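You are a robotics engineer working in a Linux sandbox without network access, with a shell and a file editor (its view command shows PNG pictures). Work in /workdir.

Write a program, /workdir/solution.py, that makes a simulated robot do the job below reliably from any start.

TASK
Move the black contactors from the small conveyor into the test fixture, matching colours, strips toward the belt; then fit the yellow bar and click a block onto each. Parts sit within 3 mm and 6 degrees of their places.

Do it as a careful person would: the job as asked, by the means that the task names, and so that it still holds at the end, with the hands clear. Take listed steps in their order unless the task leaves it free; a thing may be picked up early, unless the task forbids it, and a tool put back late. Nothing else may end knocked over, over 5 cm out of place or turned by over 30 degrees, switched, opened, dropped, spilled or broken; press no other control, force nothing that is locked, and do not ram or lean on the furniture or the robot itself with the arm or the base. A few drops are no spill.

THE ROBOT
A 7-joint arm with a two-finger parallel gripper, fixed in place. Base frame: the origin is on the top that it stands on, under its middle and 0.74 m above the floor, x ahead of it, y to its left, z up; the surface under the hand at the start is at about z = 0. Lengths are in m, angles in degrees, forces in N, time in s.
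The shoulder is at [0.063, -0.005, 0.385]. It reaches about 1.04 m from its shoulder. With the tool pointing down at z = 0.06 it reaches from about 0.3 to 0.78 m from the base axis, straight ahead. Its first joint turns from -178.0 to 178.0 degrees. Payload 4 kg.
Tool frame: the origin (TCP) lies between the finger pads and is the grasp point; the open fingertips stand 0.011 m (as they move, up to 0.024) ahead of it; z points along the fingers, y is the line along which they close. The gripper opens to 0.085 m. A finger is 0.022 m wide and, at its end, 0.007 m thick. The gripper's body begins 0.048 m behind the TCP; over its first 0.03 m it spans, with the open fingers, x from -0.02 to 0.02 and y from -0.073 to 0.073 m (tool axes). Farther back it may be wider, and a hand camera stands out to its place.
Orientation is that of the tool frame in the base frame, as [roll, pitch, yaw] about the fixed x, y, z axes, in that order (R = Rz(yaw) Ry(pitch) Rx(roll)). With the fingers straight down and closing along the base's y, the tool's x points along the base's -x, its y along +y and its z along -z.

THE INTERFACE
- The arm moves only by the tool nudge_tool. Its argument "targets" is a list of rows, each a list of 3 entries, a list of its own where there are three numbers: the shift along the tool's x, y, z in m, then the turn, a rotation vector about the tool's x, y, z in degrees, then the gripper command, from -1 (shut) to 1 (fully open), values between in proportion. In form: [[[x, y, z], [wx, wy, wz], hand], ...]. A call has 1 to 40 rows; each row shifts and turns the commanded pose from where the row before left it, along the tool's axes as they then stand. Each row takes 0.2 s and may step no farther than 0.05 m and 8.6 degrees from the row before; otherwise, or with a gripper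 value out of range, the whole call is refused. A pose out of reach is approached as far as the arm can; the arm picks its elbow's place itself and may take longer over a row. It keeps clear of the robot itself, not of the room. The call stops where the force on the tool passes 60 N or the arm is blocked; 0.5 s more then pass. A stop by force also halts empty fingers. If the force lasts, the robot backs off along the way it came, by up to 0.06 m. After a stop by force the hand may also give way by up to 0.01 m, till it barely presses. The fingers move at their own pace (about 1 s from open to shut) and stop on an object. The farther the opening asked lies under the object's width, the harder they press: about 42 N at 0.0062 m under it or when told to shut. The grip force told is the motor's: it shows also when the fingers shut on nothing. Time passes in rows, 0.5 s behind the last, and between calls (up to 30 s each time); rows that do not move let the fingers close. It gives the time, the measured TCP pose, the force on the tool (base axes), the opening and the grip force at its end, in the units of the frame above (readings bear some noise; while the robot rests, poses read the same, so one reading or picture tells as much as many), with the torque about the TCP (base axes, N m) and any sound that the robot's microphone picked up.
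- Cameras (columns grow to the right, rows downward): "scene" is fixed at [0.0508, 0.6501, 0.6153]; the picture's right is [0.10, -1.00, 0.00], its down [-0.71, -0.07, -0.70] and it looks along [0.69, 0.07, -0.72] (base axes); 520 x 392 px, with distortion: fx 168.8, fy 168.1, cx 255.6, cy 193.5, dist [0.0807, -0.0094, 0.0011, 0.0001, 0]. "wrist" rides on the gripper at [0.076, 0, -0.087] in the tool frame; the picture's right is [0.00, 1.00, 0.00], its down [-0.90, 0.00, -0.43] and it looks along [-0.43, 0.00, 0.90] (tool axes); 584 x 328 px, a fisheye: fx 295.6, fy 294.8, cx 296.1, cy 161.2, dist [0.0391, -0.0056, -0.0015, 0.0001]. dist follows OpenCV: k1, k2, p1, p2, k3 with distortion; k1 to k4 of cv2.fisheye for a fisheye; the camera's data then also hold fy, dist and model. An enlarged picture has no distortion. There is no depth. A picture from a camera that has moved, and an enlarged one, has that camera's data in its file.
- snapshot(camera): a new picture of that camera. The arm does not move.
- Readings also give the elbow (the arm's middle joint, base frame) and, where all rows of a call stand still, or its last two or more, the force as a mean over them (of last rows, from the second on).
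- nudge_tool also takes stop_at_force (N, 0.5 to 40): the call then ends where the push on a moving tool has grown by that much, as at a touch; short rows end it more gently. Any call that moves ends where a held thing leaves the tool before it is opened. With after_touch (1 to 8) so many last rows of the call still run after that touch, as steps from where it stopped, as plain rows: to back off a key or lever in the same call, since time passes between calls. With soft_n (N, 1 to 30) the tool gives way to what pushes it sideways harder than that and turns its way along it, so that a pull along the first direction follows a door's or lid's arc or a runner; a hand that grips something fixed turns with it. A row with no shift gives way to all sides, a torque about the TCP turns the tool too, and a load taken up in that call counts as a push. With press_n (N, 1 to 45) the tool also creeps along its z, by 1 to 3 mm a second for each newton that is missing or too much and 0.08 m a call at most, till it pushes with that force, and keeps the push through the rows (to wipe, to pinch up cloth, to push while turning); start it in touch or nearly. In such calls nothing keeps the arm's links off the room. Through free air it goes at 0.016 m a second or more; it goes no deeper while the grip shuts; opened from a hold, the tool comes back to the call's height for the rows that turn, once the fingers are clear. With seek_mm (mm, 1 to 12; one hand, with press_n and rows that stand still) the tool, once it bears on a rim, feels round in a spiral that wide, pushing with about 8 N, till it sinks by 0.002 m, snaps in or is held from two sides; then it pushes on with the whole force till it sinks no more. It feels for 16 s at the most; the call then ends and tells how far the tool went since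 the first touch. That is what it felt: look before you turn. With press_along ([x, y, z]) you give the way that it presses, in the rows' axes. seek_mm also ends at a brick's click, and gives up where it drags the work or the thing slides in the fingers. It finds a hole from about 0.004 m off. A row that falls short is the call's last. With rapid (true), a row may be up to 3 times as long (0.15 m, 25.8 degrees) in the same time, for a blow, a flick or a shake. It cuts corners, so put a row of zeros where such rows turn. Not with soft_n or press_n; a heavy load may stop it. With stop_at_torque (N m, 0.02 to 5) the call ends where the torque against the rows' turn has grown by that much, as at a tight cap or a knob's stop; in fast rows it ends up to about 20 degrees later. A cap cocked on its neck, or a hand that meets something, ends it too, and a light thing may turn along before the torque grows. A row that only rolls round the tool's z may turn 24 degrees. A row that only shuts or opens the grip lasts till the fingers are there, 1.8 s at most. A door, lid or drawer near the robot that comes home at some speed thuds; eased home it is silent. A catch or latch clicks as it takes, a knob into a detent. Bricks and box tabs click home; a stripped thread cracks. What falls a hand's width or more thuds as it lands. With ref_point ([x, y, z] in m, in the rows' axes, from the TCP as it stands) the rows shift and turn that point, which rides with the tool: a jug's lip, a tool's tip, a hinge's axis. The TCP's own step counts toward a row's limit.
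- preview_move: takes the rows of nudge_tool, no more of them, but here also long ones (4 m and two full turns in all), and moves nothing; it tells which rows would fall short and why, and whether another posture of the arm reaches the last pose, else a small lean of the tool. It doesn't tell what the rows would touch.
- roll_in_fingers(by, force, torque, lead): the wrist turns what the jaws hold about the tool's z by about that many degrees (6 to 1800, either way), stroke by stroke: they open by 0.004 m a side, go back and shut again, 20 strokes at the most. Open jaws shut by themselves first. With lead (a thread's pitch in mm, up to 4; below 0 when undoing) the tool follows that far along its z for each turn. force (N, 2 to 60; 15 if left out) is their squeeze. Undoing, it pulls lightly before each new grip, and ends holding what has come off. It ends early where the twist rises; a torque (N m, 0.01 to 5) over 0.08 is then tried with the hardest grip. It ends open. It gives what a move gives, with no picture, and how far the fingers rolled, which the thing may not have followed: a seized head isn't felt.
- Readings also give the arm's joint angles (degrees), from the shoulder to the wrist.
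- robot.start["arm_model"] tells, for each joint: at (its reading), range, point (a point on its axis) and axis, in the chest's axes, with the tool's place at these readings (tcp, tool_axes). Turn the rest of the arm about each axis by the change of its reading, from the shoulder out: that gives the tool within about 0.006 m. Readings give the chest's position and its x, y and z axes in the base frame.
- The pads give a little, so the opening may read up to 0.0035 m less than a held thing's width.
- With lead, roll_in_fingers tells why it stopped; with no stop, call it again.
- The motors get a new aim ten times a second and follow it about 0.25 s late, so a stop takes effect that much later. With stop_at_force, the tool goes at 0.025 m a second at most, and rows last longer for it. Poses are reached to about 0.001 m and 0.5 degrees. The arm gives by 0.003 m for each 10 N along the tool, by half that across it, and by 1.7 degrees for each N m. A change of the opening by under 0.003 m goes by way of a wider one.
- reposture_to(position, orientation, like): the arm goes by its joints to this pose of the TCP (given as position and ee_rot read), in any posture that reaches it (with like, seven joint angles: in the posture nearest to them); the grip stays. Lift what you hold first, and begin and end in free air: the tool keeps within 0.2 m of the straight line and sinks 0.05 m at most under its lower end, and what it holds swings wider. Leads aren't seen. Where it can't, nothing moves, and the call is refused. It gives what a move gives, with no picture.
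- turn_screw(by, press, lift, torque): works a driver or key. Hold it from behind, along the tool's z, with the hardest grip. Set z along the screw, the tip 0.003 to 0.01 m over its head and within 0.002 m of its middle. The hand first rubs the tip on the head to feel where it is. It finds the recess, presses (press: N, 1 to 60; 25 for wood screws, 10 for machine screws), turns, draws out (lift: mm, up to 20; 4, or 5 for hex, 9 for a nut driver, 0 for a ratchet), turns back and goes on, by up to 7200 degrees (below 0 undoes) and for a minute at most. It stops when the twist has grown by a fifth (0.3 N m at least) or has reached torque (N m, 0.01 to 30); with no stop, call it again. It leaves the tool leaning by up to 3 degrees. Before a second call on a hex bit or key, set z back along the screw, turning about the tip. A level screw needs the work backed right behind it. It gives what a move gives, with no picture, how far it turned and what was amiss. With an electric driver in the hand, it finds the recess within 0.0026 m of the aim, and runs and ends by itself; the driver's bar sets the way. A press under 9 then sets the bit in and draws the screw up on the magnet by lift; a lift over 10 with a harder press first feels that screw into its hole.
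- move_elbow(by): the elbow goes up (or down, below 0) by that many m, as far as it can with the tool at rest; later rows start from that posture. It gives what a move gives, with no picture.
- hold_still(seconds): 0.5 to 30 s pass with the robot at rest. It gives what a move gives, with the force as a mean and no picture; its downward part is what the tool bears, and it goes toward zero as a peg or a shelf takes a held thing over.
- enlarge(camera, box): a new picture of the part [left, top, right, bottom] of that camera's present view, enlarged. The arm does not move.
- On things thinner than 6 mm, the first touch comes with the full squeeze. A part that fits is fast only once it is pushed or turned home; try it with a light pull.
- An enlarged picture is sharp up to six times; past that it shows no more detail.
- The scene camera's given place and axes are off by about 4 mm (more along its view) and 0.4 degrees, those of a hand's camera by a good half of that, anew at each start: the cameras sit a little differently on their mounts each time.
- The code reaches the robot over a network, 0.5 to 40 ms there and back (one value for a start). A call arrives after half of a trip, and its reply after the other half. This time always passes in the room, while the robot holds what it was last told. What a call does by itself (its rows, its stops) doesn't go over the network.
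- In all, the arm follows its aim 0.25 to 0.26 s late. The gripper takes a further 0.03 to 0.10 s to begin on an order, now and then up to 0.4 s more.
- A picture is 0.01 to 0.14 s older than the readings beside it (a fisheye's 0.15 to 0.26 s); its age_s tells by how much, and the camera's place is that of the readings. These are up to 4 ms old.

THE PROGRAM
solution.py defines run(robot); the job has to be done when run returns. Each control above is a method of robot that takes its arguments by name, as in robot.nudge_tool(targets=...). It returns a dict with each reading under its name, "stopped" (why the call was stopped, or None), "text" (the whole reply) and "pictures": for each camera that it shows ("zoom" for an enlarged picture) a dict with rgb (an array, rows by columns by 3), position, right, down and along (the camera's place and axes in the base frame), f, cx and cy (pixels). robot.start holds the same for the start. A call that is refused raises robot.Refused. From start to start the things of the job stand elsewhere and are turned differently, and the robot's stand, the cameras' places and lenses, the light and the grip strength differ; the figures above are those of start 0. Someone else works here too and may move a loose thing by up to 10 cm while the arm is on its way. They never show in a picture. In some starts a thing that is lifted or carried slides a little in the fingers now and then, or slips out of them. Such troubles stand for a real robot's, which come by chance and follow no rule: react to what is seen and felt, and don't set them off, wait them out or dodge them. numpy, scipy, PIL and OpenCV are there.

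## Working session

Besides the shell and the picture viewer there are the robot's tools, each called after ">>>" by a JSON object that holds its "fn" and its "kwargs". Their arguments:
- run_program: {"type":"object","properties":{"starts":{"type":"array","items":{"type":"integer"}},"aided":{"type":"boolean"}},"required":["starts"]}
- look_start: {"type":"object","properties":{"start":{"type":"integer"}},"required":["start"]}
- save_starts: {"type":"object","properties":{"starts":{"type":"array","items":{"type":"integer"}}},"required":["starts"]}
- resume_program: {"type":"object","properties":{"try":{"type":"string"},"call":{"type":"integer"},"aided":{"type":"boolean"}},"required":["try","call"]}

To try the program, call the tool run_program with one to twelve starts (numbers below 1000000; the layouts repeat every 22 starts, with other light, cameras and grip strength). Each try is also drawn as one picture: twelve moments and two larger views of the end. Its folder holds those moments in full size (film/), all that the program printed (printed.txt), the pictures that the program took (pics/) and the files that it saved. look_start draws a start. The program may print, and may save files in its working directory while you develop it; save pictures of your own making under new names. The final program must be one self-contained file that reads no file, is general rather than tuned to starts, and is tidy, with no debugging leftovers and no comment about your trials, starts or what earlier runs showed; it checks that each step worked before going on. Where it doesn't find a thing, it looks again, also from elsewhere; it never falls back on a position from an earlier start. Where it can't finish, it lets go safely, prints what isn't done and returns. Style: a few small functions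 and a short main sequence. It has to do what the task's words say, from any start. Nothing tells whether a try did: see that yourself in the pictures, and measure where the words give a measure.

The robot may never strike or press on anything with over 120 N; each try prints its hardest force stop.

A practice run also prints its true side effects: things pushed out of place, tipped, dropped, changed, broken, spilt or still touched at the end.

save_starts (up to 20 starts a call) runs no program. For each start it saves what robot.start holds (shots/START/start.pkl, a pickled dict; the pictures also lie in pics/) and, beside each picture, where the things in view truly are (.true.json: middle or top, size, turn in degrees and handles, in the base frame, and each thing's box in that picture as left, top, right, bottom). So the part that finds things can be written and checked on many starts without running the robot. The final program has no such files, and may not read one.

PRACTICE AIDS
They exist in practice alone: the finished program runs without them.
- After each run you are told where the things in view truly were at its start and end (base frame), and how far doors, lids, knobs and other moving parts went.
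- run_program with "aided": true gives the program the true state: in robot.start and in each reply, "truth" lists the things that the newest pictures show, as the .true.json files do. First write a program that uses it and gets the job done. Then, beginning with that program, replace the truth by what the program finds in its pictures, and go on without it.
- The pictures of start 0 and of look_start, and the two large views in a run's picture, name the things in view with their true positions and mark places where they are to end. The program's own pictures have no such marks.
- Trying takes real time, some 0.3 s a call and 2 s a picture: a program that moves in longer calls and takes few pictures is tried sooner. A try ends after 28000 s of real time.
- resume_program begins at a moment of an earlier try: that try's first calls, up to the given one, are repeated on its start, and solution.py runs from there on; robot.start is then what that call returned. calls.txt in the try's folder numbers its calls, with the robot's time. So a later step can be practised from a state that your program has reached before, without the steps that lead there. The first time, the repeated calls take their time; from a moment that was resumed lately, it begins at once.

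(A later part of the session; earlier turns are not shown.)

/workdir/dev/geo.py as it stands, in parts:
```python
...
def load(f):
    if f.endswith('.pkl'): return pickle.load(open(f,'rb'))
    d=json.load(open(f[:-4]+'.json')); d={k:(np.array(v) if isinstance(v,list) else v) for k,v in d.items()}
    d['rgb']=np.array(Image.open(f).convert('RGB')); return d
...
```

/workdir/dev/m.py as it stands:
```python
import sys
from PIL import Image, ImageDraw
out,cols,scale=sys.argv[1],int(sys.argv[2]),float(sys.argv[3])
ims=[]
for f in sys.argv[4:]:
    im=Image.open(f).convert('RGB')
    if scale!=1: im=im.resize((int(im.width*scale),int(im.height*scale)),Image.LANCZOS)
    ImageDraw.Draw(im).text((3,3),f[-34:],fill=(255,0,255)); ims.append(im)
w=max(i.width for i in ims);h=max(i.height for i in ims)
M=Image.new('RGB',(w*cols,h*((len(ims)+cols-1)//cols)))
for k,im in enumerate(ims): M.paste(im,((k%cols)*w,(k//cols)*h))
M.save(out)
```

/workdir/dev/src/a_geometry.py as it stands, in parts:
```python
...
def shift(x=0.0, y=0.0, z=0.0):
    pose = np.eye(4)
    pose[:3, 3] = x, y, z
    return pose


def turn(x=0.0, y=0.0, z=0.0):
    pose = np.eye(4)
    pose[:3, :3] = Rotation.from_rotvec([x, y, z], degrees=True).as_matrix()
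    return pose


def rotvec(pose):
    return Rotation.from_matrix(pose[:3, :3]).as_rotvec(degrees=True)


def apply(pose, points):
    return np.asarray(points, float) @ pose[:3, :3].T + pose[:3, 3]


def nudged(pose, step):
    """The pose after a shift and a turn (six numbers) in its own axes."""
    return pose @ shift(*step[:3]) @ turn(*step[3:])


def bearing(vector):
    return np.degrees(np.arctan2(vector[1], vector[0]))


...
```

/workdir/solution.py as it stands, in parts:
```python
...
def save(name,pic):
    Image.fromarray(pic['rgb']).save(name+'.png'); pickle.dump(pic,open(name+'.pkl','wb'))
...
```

View /workdir/dev/a.png

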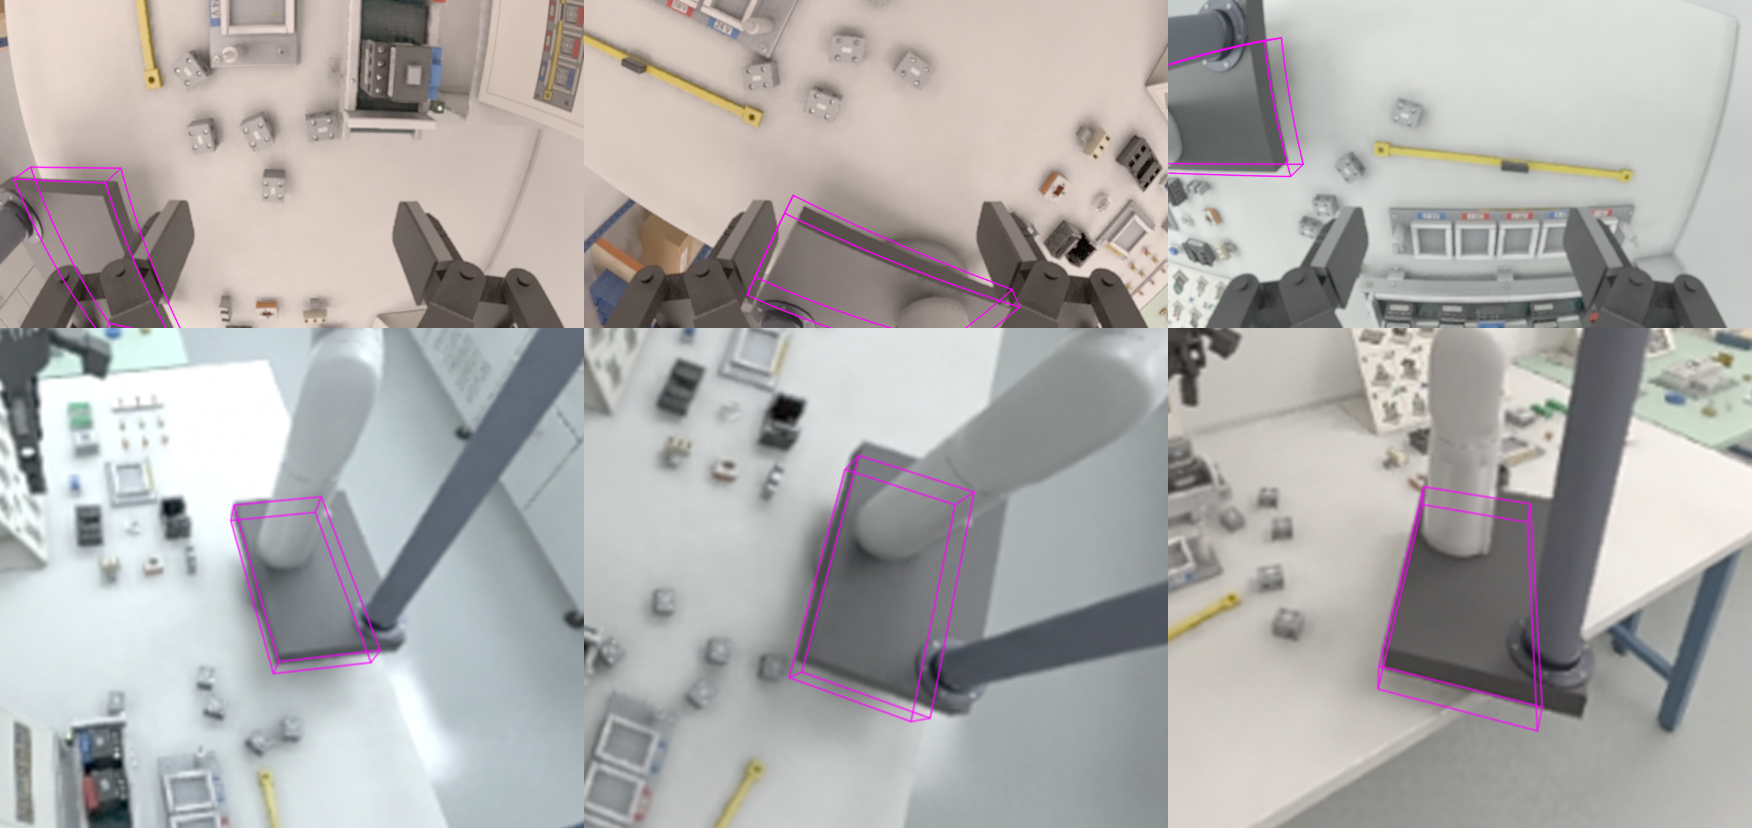

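```bash
cd /workdir
cat > dev/src/b_shapes.py <<'E'

# ---------------------------------------------------------------- shapes

# How a colour ranks in each picture channel: brightness, redness, blueness, and red or blue.
COLOURS = {"black": (0, 0, 0, 0), "grey": (1, 0, 0, 0), "bench": (2, 0, 0, 0), "white": (3, 0, 0, 0),
           "red": (1, 9, 0, 0), "blue": (1, 0, 9, 0), "yellow": (1, 0, -9, 0), "label": (1, 0, 0, 9)}


def box(x, y, z, colour, disc=False):
    """A box from its three ranges, where a single number spans from minus to plus."""
    ranges = [(-r, r) if np.isscalar(r) else sorted(r) for r in (x, y, z)]
    return *np.transpose(ranges), COLOURS[colour], disc


def spot(x, y, z, radius, colour):
    """A round mark or hole on a face that looks up."""
    return box((x - radius, x + radius), (y - radius, y + radius), (z - 0.1, z + 0.05), colour, disc=True)


class Shape:
    """A rigid body made of coloured boxes."""

    def __init__(self, *boxes):
        self.low, self.high, self.colour, self.disc = (np.array(column) for column in zip(*boxes))
        self.centres, self.halves = (self.high + self.low) / 2, (self.high - self.low) / 2
        self.corners = np.array(list(itertools.product(*zip(self.low.min(0), self.high.max(0)))))
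        self.middle = self.corners.mean(0)
        self.radius = norm(self.corners[0] - self.middle)

    def distance(self, points):
        """How far each point is from the body; negative inside it."""
        over = np.abs(points[:, None] - self.centres) - self.halves
        return (norm(np.maximum(over, 0), axis=2) + np.minimum(over.max(2), 0)).min(1)

    def cast(self, eye, points):
        """Where the rays from the eye to the points first meet the body (1 at the point), and its colour there."""
        rays = (points - eye)[:, None] + 1e-9
        ends = (self.low - eye) / rays, (self.high - eye) / rays
        enter, leave = np.minimum(*ends).max(2), np.maximum(*ends).min(2)
        hit = (enter < leave) & (enter > 0)
        if self.disc.any():
            offsets = eye + enter[:, self.disc, None] * rays - self.centres[self.disc]
            hit[:, self.disc] &= norm(offsets[..., :2], axis=2) < self.halves[self.disc, 0]
        enter = np.where(hit, enter, np.inf)
        return enter.min(1), self.colour[enter.argmin(1)]

    @functools.cached_property
    def edges(self):
        """Points on the body's outer edges, and the edges' directions there."""
        points, directions = [], []
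        for centre, half, disc in zip(self.centres, self.halves, self.disc):
            if disc:
                angles = np.arange(10) * np.pi / 5
                ring = np.c_[np.cos(angles), np.sin(angles), 0 * angles]
                points += list(centre + half * (ring + [0, 0, 1]))
                directions += list(np.cross([0, 0, 1], ring))
                continue
            for axis in np.flatnonzero(half > 1.5):
                count = int(np.clip(half[axis] / 1.3, 2, 40))
                spans = [[-1, 1] if size > 0.5 else [0] for size in half]
                spans[axis] = np.linspace(-1, 1, count + 2)[1:-1]
                for place in itertools.product(*spans):
                    points.append(centre + half * place)
                    directions.append(np.eye(3)[axis])
        points, directions = np.array(points), np.array(directions)
        outer = self.distance(points) > -0.2
        return points[outer], directions[outer]

    @functools.cached_property
    def skin(self):
        """Points spread over the body's surface, for judging its clearance."""
        points = []
        for centre, half in zip(self.centres, self.halves):
            if half.min() > 0.5:
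                spacing = np.clip(1.2 * half.min(), 6, 16)
                grid = np.array(list(itertools.product(*(np.linspace(-1, 1, 2 + int(2 * h / spacing)) for h in half))))
                points += list(centre + half * grid[np.abs(grid).max(1) == 1])
        return np.array(points)


@dataclass(eq=False)
class Thing:
    shape: Shape
    pose: np.ndarray

    @property
    def middle(self):
        return apply(self.pose, self.shape.middle)


def clearance(points, things):
    """How far each point is from the bench and from the things; exact up to 20 mm."""
    gaps = points[:, 2].copy()
    for thing in things:
        local = apply(inv(thing.pose), points)
        near = np.all((local > thing.shape.corners[0] - 20) & (local < thing.shape.corners[-1] + 20), axis=1)
        if near.any():
            gaps[near] = np.minimum(gaps[near], thing.shape.distance(local[near]))
    return gaps


# The parts stand on their origin, with y along the fixture's row and x toward the belt once they are in place.

def contactor(colour, *extras):
    return Shape(box(29, 22.5, (0, 44), "black"), box(14.8, 22.4, (44, 56.8), "black"),
                 box(5, 7, (56.8, 61.5), "grey"), box((15.6, 28.6), 22.2, (44, 46.3), colour),
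                 box((-14.9, -14.7), 19, (47, 55.5), "white"),
                 *(spot(-22.5, y, 44, 3.2, "black") for y in (-16.5, -5.5, 5.5, 16.5)), *extras)


CONTACTORS = {"red": contactor("red"), "blue": contactor("blue", box((17, 27), 9, (46.3, 52.7), "blue"))}
BLOCK = Shape(box(13.9, 17.9, (0, 23.9), "grey"), box(2.5, 5, (23.9, 24.8), "white"),
              *(spot(x, y, 23.9, 3.2, "black") for x in (-9, 9) for y in (-9, 9)),
              *(box((13.8 * s, 14 * s), (5.5 * t, 12.5 * t), (10, 16), "black") for s in (-1, 1) for t in (-1, 1)))
BAR = Shape(box(5.4, 179, (0, 9.9), "yellow"), box(5.8, 19.8, (9.9, 25.6), "black"),
            *(box(9.9, (179 * s, 201 * s), (0, 9.9), "yellow") for s in (-1, 1)))

# The fixture's frame lies on the bench under its middle pocket.
POCKETS = (-140, -70, 0, 70, 140)
FLOOR, BELT = 10, 60
BAR_SEAT = shift(-22.2, 0, 55)
BLOCK_SEAT = shift(z=57)


def markings(y):
    return [box((-53.45, -40), (y - 22.15, y + 22.15), (FLOOR, FLOOR + 0.2), "label"),
            box((-51.3, -42), (y - 12.2, y + 12.2), (FLOOR + 0.2, FLOOR + 0.4), "white"),
            *(spot(18.1, y + side, FLOOR - 0.2, 1.9, "yellow") for side in (-11.1, 11.1))]


def rims(y):
    return [*(box((30 * s, 37.9 * s), (y - 31.35, y + 31.35), (FLOOR, 22), "white") for s in (-1, 1)),
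            *(box(30, (y + 23.5 * s, y + 31.35 * s), (FLOOR, 22), "white") for s in (-1, 1))]


POCKET = Shape(*markings(0), *rims(0))
MARKINGS = Shape(*(mark for y in POCKETS for mark in markings(y)))
FIXTURE = Shape(box((-54.5, 41.3), 208, (0, FLOOR - 0.3), "grey"), *(rim for y in POCKETS for rim in rims(y)),
                *(box((-22.2 - r, -22.2 + r), (y - r, y + r), z, "white")
                  for y in (-190.4, 190.4) for r, z in ((8, (FLOOR, 55)), (3, (55, 76)))))
CONVEYOR = Shape(box((96, 164), (-278, 300), (0, BELT), "black"), box((86, 96), (-280, 300), (0, 68), "white"),
                 box((164, 174), (-280, 300), (0, 68), "white"), box((86, 174), (-250, -240), (0, 92), "white"),
                 box((172, 184), (-240, -226), (0, 80), "black"), box((78, 182), (250, 400), (0, 150), "white"))
LEAFLET = Shape(box((198, 420), 235, (0, 110), "bench"),
                *(box((198 + 0.7 * rise, 420), 235, (110 + rise, 130 + rise), "bench") for rise in range(0, 280, 20)))
STAND = Shape(box((-90, 121), (-130, 222), (68, 101), "black"), box((-90, 121), 110, (0, 68), "grey"),
              box((5, 115), 55, (101, 440), "white"), box((-75, 5), (130, 210), (101, 900), "black"))


def fingertip(opening):
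    """How far the fingertips stand ahead of the TCP."""
    return np.sqrt(57.15 ** 2 - (opening / 2 - 5.5) ** 2) - 32.5


@functools.lru_cache(None)
def hand(opening):
    tip, pad = fingertip(opening), opening / 2
    fingers = [box(x, (side * pad, side * (pad + thick)), (tip - back, tip - front), "black")
               for side in (-1, 1) for x, thick, back, front in ((11, 7, 38, 0), (14, 14, 42, 18), (20, 31, 62, 40))]
    return Shape(*fingers, box(20, max(pad + 31, 64), (-100, tip - 58), "black"), box(38, 42, (-150, -62), "black"),
                 box((38, 102), 25, (-130, -72), "black"), box((-66, -38), 28, (-130, -76), "black"),
                 box((-46, 95), 46, (-310, -140), "white"))

E
cat > dev/src/c_vision.py <<'E'

# ---------------------------------------------------------------- vision

CONTRAST = np.array([0.25, 0.35, 0.25, 0.3])  # a step that counts as a full edge, for each channel
UPRIGHT = (np.eye(4),)
RESTING = (30, 30, 0.02, 0.02, 0.02, 20)  # how freely a fit may shift and turn a part that stands on something


class View:
    """A picture of the hand camera, split into the channels of COLOURS."""

    def __init__(self, picture, mount=np.eye(4)):
        self.lens, self.mount = picture, mount
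        self.reported = shift(*1000 * np.asarray(picture["position"]))
        self.reported[:3, :3] = Rotation.from_matrix(np.c_[picture["right"], picture["down"], picture["along"]]).as_matrix()
        rgb = picture["rgb"].astype(np.float32)
        bright = rgb[rgb.sum(2) >= np.median(rgb.sum(2))] + 1
        rgb = cv2.GaussianBlur(rgb / np.median(bright / bright.mean(1, keepdims=True), axis=0), (0, 0), 0.7)
        level = rgb.mean(2) + 0.25 * np.percentile(rgb, 90)
        redness = (rgb[..., 0] - rgb[..., 1:].mean(2)) / level
        blueness = (rgb[..., 2] - rgb[..., :2].mean(2)) / level
        self.channels = (np.dstack([np.log(level), redness, blueness, np.maximum(redness, blueness)]) / CONTRAST).astype(np.float32)

    @property
    def pose(self):
        return self.reported @ self.mount

    def project(self, points):
        return project(self.lens, apply(inv(self.pose), points))

    def contains(self, points):
        pixels = self.project(points)
        return np.all((pixels > 2) & (pixels < np.array(self.channels.shape[1::-1]) - 3), axis=-1)

    def sample(self, points):
        """The channels where a grid of points appears."""
        return cv2.remap(self.channels, self.project(points).astype(np.float32), None, cv2.INTER_LINEAR,
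                         borderMode=cv2.BORDER_REPLICATE)


def project(lens, points):
    """The pixels of points that are given in the camera's frame."""
    across = norm(points[..., :2], axis=-1, keepdims=True) + 1e-9
    angle = np.minimum(np.arctan2(across, points[..., 2:]), 1.5)
    if lens.get("model") == "fisheye":
        radius = angle * np.polyval([*lens["dist"][::-1], 1], angle ** 2)
    else:
        radius = np.tan(angle)
    return points[..., :2] / across * radius * [lens["f"], lens.get("fy", lens["f"])] + [lens["cx"], lens["cy"]]


def cast(eye, points, things):
    """Where the rays from the eye to the points first meet a thing (1 at the point), and its colour there."""
    depth, colour = np.full(len(points), np.inf), np.tile(COLOURS["bench"], (len(points), 1))
    rays = (points - eye) / norm(points - eye, axis=1, keepdims=True)
    for thing in things:
        near = np.flatnonzero(norm(np.cross(thing.middle - eye, rays), axis=1) < thing.shape.radius)
        if len(near):
            local = inv(thing.pose)
            hit, shade = thing.shape.cast(apply(local, eye), apply(local, points[near]))
            first = hit < depth[near]
            depth[near[first]], colour[near[first]] = hit[first], shade[first]
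    return depth, colour


def outline(thing, eye, others):
    """The edge points of a thing that the eye sees: each with the way across the edge, the channel that
    shows it and the sign of the step in that channel (0 between faces of one colour)."""
    points, directions = thing.shape.edges
    points = apply(thing.pose, points)
    shown = (1 - cast(eye, points, [thing, *others])[0]) * norm(points - eye, axis=1) < 1
    points, across = points[shown], np.cross(directions[shown] @ thing.pose[:3, :3].T, points[shown] - eye)
    across /= norm(across, axis=1, keepdims=True) + 1e-9
    ahead, behind = (cast(eye, points + side * across, [thing, *others])[1] for side in (0.7, -0.7))
    channel = np.abs(ahead - behind).argmax(1)
    return points, across, channel, np.sign(ahead - behind)[np.arange(len(points)), channel]


def search(shape, view, centre, radius, attitudes, others=(), cell=1.0, count=1):
    """Slides a shape, in each attitude, over the bench round a centre. Gives the things that match best."""
    half, border = int(radius / cell), int(shape.radius / cell) + 8
    steps = cell * np.arange(-half - border, half + border + 1)
    eye = view.pose[:3, 3]

    @functools.lru_cache(None)
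    def plane(z):
        grid = np.stack(np.meshgrid(centre[0] + steps, centre[1] + steps, [z], indexing="ij"), axis=-1)[:, :, 0]
        return cv2.split(cv2.GaussianBlur(view.sample(grid), (0, 0), 0.6))

    def window(point, z, channel):
        i, j = np.clip(np.round((point[:2] - centre[:2]) / cell).astype(int) + border, 0, 2 * border)
        return plane(z)[channel][i:i + 2 * half + 1, j:j + 2 * half + 1]

    best, choice = np.zeros((2 * half + 1,) * 2), np.zeros((2 * half + 1,) * 2, int)
    for index, attitude in enumerate(attitudes):
        points, across, channels, signs = outline(Thing(shape, shift(*centre[:2]) @ attitude), eye, others)
        chosen = np.flatnonzero(signs)
        chosen = chosen[::1 + len(chosen) // 160]
        score = np.zeros(best.shape, np.float32)
        for i in chosen:
            z = 5 * round(points[i, 2] / 5)
            point = points[i] + (eye - points[i]) * (z - points[i, 2]) / (eye[2] - points[i, 2])
            side = 1.5 * cell * signs[i] * across[i] / (norm(across[i, :2]) + 1e-9)
            score += np.clip(window(point + side, z, channels[i]) - window(point - side, z, channels[i]), -1, 1)
        score /= len(chosen) + 20
        choice[score > best], best = index, np.maximum(score, best)
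    matches = []
    for _ in range(count):
        i, j = np.unravel_index(best.argmax(), best.shape)
        place = shift(centre[0] + cell * (i - half), centre[1] + cell * (j - half))
        matches.append(Thing(shape, place @ attitudes[choice[i, j]]))
        cv2.circle(best, (int(j), int(i)), int(20 / cell), -1, -1)
    return matches


def measure(thing, view, others, reach):
    """Looks across each visible edge point for the real edge. Gives the points, the ways across,
    how far off the edge lies, how clear it is, and whether it was expected to show."""
    points, across, channels, signs = outline(thing, view.pose[:3, 3], others)
    inside = view.contains(points)
    points, across, channels, signs = points[inside], across[inside], channels[inside], signs[inside]
    if not len(points):
        return points, across, np.zeros(0), np.zeros(0), signs != 0
    pixel = norm(points - view.pose[:3, 3], axis=1, keepdims=True) / view.lens["f"]
    offsets = np.maximum(reach, 2 * pixel) * np.linspace(-1, 1, 41)
    rows = np.arange(len(points))
    ahead, behind = (view.sample(points[:, None] + (offsets + side * np.maximum(0.4, 1.2 * pixel))[..., None] * across[:, None])
                     [rows, :, channels] for side in (1, -1))
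    steps = np.where(signs[:, None], signs[:, None] * (ahead - behind), np.abs(ahead - behind))
    peak = (steps * (1 - 0.3 * np.linspace(-1, 1, 41) ** 2)).argmax(1)
    strength = np.clip(1.5 * steps[rows, peak] - 0.15, 0, 1) * (peak % 40 > 0)
    return points, across, offsets[rows, peak], strength, signs != 0


def leverage(points, across, frame):
    """How a shift and a turn in the axes of a frame carry the points across their edges."""
    across = across @ frame[:3, :3]
    return np.c_[across, np.radians(np.cross(apply(inv(frame), points), across))]


def solve(levers, offsets, weights, slack, moved):
    """The step that best explains the offsets, heedless of stray ones, when the whole move keeps within its slack."""
    stiffness = np.diag(1 / np.square(slack))
    step = np.zeros(len(slack))
    for scale in (4, 2, 1, 0.5, 0.3):
        weighted = levers.T * weights / (1 + ((offsets - levers @ step) / scale) ** 2)
        step = np.linalg.solve(weighted @ levers + stiffness, weighted @ offsets - stiffness @ moved)
    return step


def fit(thing, views, slack=RESTING, frame=None):
    """Moves a thing onto its edges in the views, each given with the other things that it shows.
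    Gives the share of the expected edges that then match."""
    frame = shift(*thing.middle) if frame is None else frame
    carried, moved = inv(frame) @ thing.pose, np.zeros(6)
    for reach in (3.5, 2.5, 1.5, 1, 1):
        readings = [measure(thing, view, others, reach) for view, others in views]
        points, across, offsets, strength, expected = (np.concatenate(column) for column in zip(*readings))
        step = solve(leverage(points, across, frame), offsets, strength * np.where(expected, 1, 0.25), slack, moved)
        frame, moved = nudged(frame, step), moved + step
        thing.pose = frame @ carried
    return np.sum(strength * expected * (np.abs(offsets) < 0.8)) / (expected.sum() + 15)


def calibrate(fixture, views):
    """Refines the fixture's pose together with how the camera really sits on the hand. Gives that mount."""
    slack, moved = (*RESTING, 3, 3, 3, 0.4, 0.4, 0.4), np.zeros(12)
    for reach in (5, 4, 2.5, 1.5, 1, 0.7, 0.7):
        readings = []
        for view, others in views:
            points, across, offsets, strength, expected = measure(
                Thing(MARKINGS, fixture), view, [Thing(FIXTURE, fixture), *others], reach)
            levers = np.c_[leverage(points, across, fixture), -leverage(points, across, view.pose)]
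            readings.append((levers, offsets, 10 * strength * expected))
        step = solve(*(np.concatenate(column) for column in zip(*readings)), slack, moved)
        fixture, moved = nudged(fixture, step[:6]), moved + step
        for view, _ in views:
            view.mount = nudged(view.mount, step[6:])
    return fixture, views[0][0].mount


def headings(step, span=360, around=0):
    return [turn(z=around + angle) for angle in np.arange(-span / 2, span / 2, step)]

E
cat > dev/D.py <<'E'
import glob,pickle,json,time,sys,os
from PIL import Image
for f in sorted(glob.glob('/workdir/dev/src/[a-y]_*.py')): exec(compile(open(f).read(),f,'exec'))
np.set_printoptions(precision=2,suppress=True,linewidth=160)
def L(f): return pickle.load(open(f,'rb'))
def tool(p):
    T=np.eye(4); T[:3,:3]=Rotation.from_euler('xyz',p['rot'],degrees=True).as_matrix(); T[:3,3]=np.array(p['tcp'])*1000; return T
def desc(T): return f"{np.round(T[:3,3],2)} yaw {bearing(T[:3,0]):.2f} tilt {np.degrees(np.arccos(np.clip(T[2,2],-1,1))):.1f}"
def overlay(view,things,others=(),sc=1,reach=1):
    im=(255*(view.lens['rgb']/255)**0.65).astype(np.uint8); im=cv2.resize(im,None,fx=sc,fy=sc,interpolation=cv2.INTER_CUBIC)
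    for t in things:
        P,A,O,S,E=measure(t,view,others,reach)
        for uv,o,s,e in zip(view.project(P)*sc+(sc-1)/2,O,S,E):
            col=((0,255,0) if s>0.3 and abs(o)<0.8 else (255,0,0)) if e else (0,200,255)
            cv2.circle(im,tuple(np.round(uv*16).astype(int)),20,col,-1,cv2.LINE_AA,4)
    return im
def sheet(ims,cols,out='/workdir/dev/a.png',size=None):
    if size: ims=[cv2.resize(i,(size,int(size*i.shape[0]/i.shape[1])),interpolation=cv2.INTER_AREA) for i in ims]
    h=max(i.shape[0] for i in ims);w=max(i.shape[1] for i in ims); M=np.zeros((h*((len(ims)+cols-1)//cols),w*cols,3),np.uint8)
    for k,i in enumerate(ims): M[k//cols*h:k//cols*h+i.shape[0],k%cols*w:k%cols*w+i.shape[1]]=i
    Image.fromarray(M).save(out)
E
cat > dev/t8.py <<'E'
from D import *
R='runs/006_start0/'; Y=(0,90,180,270)
V=lambda n,m=np.eye(4):(lambda p:(View(p,m),[Thing(hand(85),tool(p))]))(L(R+n+'.pkl'))
t=time.time()
for sel in ([f'{n}_{y}' for n in('f1','f5') for y in Y],['f1_90','f5_90','f1_270'],['f1_0','f5_90','f1_180']):
    vs=[V(n) for n in sel]; fx,m=calibrate(shift(291,536)@turn(z=0.5),vs); print(desc(fx),m[:3,3],rotvec(m),time.time()-t)
    if len(sel)==8: FX,M=fx,m; ims=[overlay(v,[Thing(MARKINGS,fx)],o+[Thing(FIXTURE,fx)]) for v,o in vs[:2]]
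W=[Thing(FIXTURE,FX),Thing(CONVEYOR,FX)]
for n,sh,c,z in [('c1',CONTACTORS['blue'],(420,341),60),('c2',CONTACTORS['red'],(420,423),60),('b',BLOCK,(219,249),0),('h',BAR,(147,511),0)]:
    vs=[V(f'{n}_{y}',M) for y in Y]; vs=[(v,o+W) for v,o in vs]
    for k,(v,o) in enumerate(vs):
        t=time.time(); th=search(sh,v,np.array(c)+[5,-4],15,[shift(z=z)@h for h in (headings(5) if n!='h' else headings(1,20))],o)[0]; t1=time.time(); d=desc(th.pose); q=fit(th,[(v,o)]); print(n,d,'->',desc(th.pose),round(q,2),round(t1-t,2),round(time.time()-t1,2))
        if k in(0,1) or (k==2 and n[0]=='c'): ims.append(overlay(v,[th],o))
    q=fit(th,vs,(9,)*6); print('   all',desc(th.pose),q)
sheet(ims,4,size=470)
E
python3 dev/t8.py
```

```text
[289.37 537.61  -0.  ] yaw 0.01 tilt 0.0 [1.04 3.4  2.35] [ 0.32  0.05 -0.28] 3.0531463623046875
[289.38 537.65   0.  ] yaw 0.00 tilt 0.0 [1.18 4.02 2.16] [ 0.46  0.02 -0.27] 4.188243865966797
[289.27 537.73   0.  ] yaw 0.00 tilt 0.0 [1.11 2.66 2.25] [ 0.19  0.01 -0.26] 5.099247694015503
c1 [419. 341.  60.] yaw 0.00 tilt 0.0 -> [419.27 340.53  60.  ] yaw 0.98 tilt 0.0 0.89 2.81 0.12
c1 [420. 337.  60.] yaw 5.00 tilt 0.0 -> [419.29 340.02  60.  ] yaw 0.73 tilt 0.0 0.72 2.53 0.14
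c1 [418. 342.  60.] yaw 0.00 tilt 0.0 -> [418.49 340.63  60.  ] yaw 1.14 tilt 0.0 0.71 2.63 0.13
c1 [420. 341.  60.] yaw 5.00 tilt 0.0 -> [419.41 340.89  60.  ] yaw 1.30 tilt 0.0 0.82 2.74 0.15
   all [419.54 340.49  60.46] yaw 1.05 tilt 0.4 0.8070080661196158
c2 [420. 423.  60.] yaw -5.00 tilt 0.0 -> [419.45 422.31  60.  ] yaw -1.41 tilt 0.0 0.89 3.36 0.13
c2 [419. 421.  60.] yaw 0.00 tilt 0.0 -> [419.35 422.27  60.  ] yaw -1.86 tilt 0.0 0.84 2.99 0.15
c2 [418. 421.  60.] yaw 0.00 tilt 0.0 -> [418.39 422.76  60.  ] yaw -1.45 tilt 0.0 0.72 3.13 0.16
c2 [419. 424.  60.] yaw -5.00 tilt 0.0 -> [419.25 423.02  60.  ] yaw -1.00 tilt 0.0 0.87 3.07 0.17
   all [419.36 422.64  60.65] yaw -1.42 tilt 0.2 0.8853223324789236
b [218. 249.   0.] yaw -175.00 tilt 0.0 -> [218.4  248.65   0.  ] yaw -172.83 tilt 0.0 0.71 1.92 0.07
b [219. 249.   0.] yaw -175.00 tilt 0.0 -> [218.33 248.57   0.  ] yaw -173.48 tilt 0.0 0.66 1.96 0.06
b [218. 249.   0.] yaw 5.00 tilt 0.0 -> [217.63 248.72   0.  ] yaw 7.39 tilt 0.0 0.74 1.88 0.06
b [219. 249.   0.] yaw -175.00 tilt 0.0 -> [218.43 248.97   0.  ] yaw -171.95 tilt 0.0 0.7 1.87 0.07
   all [218.78 248.82   0.66] yaw -172.64 tilt 1.5 0.7227168675435194
h [147. 510.   0.] yaw 2.00 tilt 0.0 -> [147.06 510.29  -0.  ] yaw 4.26 tilt 0.0 0.6 0.86 0.15
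h [146. 511.   0.] yaw 2.00 tilt 0.0 -> [146.72 510.31   0.  ] yaw 2.60 tilt 0.0 0.64 0.96 0.09
h [145. 511.   0.] yaw 2.00 tilt 0.0 -> [145.28 509.97  -0.  ] yaw 4.32 tilt 0.0 0.57 1.05 0.11
h [146. 511.   0.] yaw 2.00 tilt 0.0 -> [146.48 510.09  -0.  ] yaw 4.43 tilt 0.0 0.7 1.01 0.16
   all [146.24 510.26  -0.21] yaw 3.89 tilt 0.2 0.6501350901517837
```

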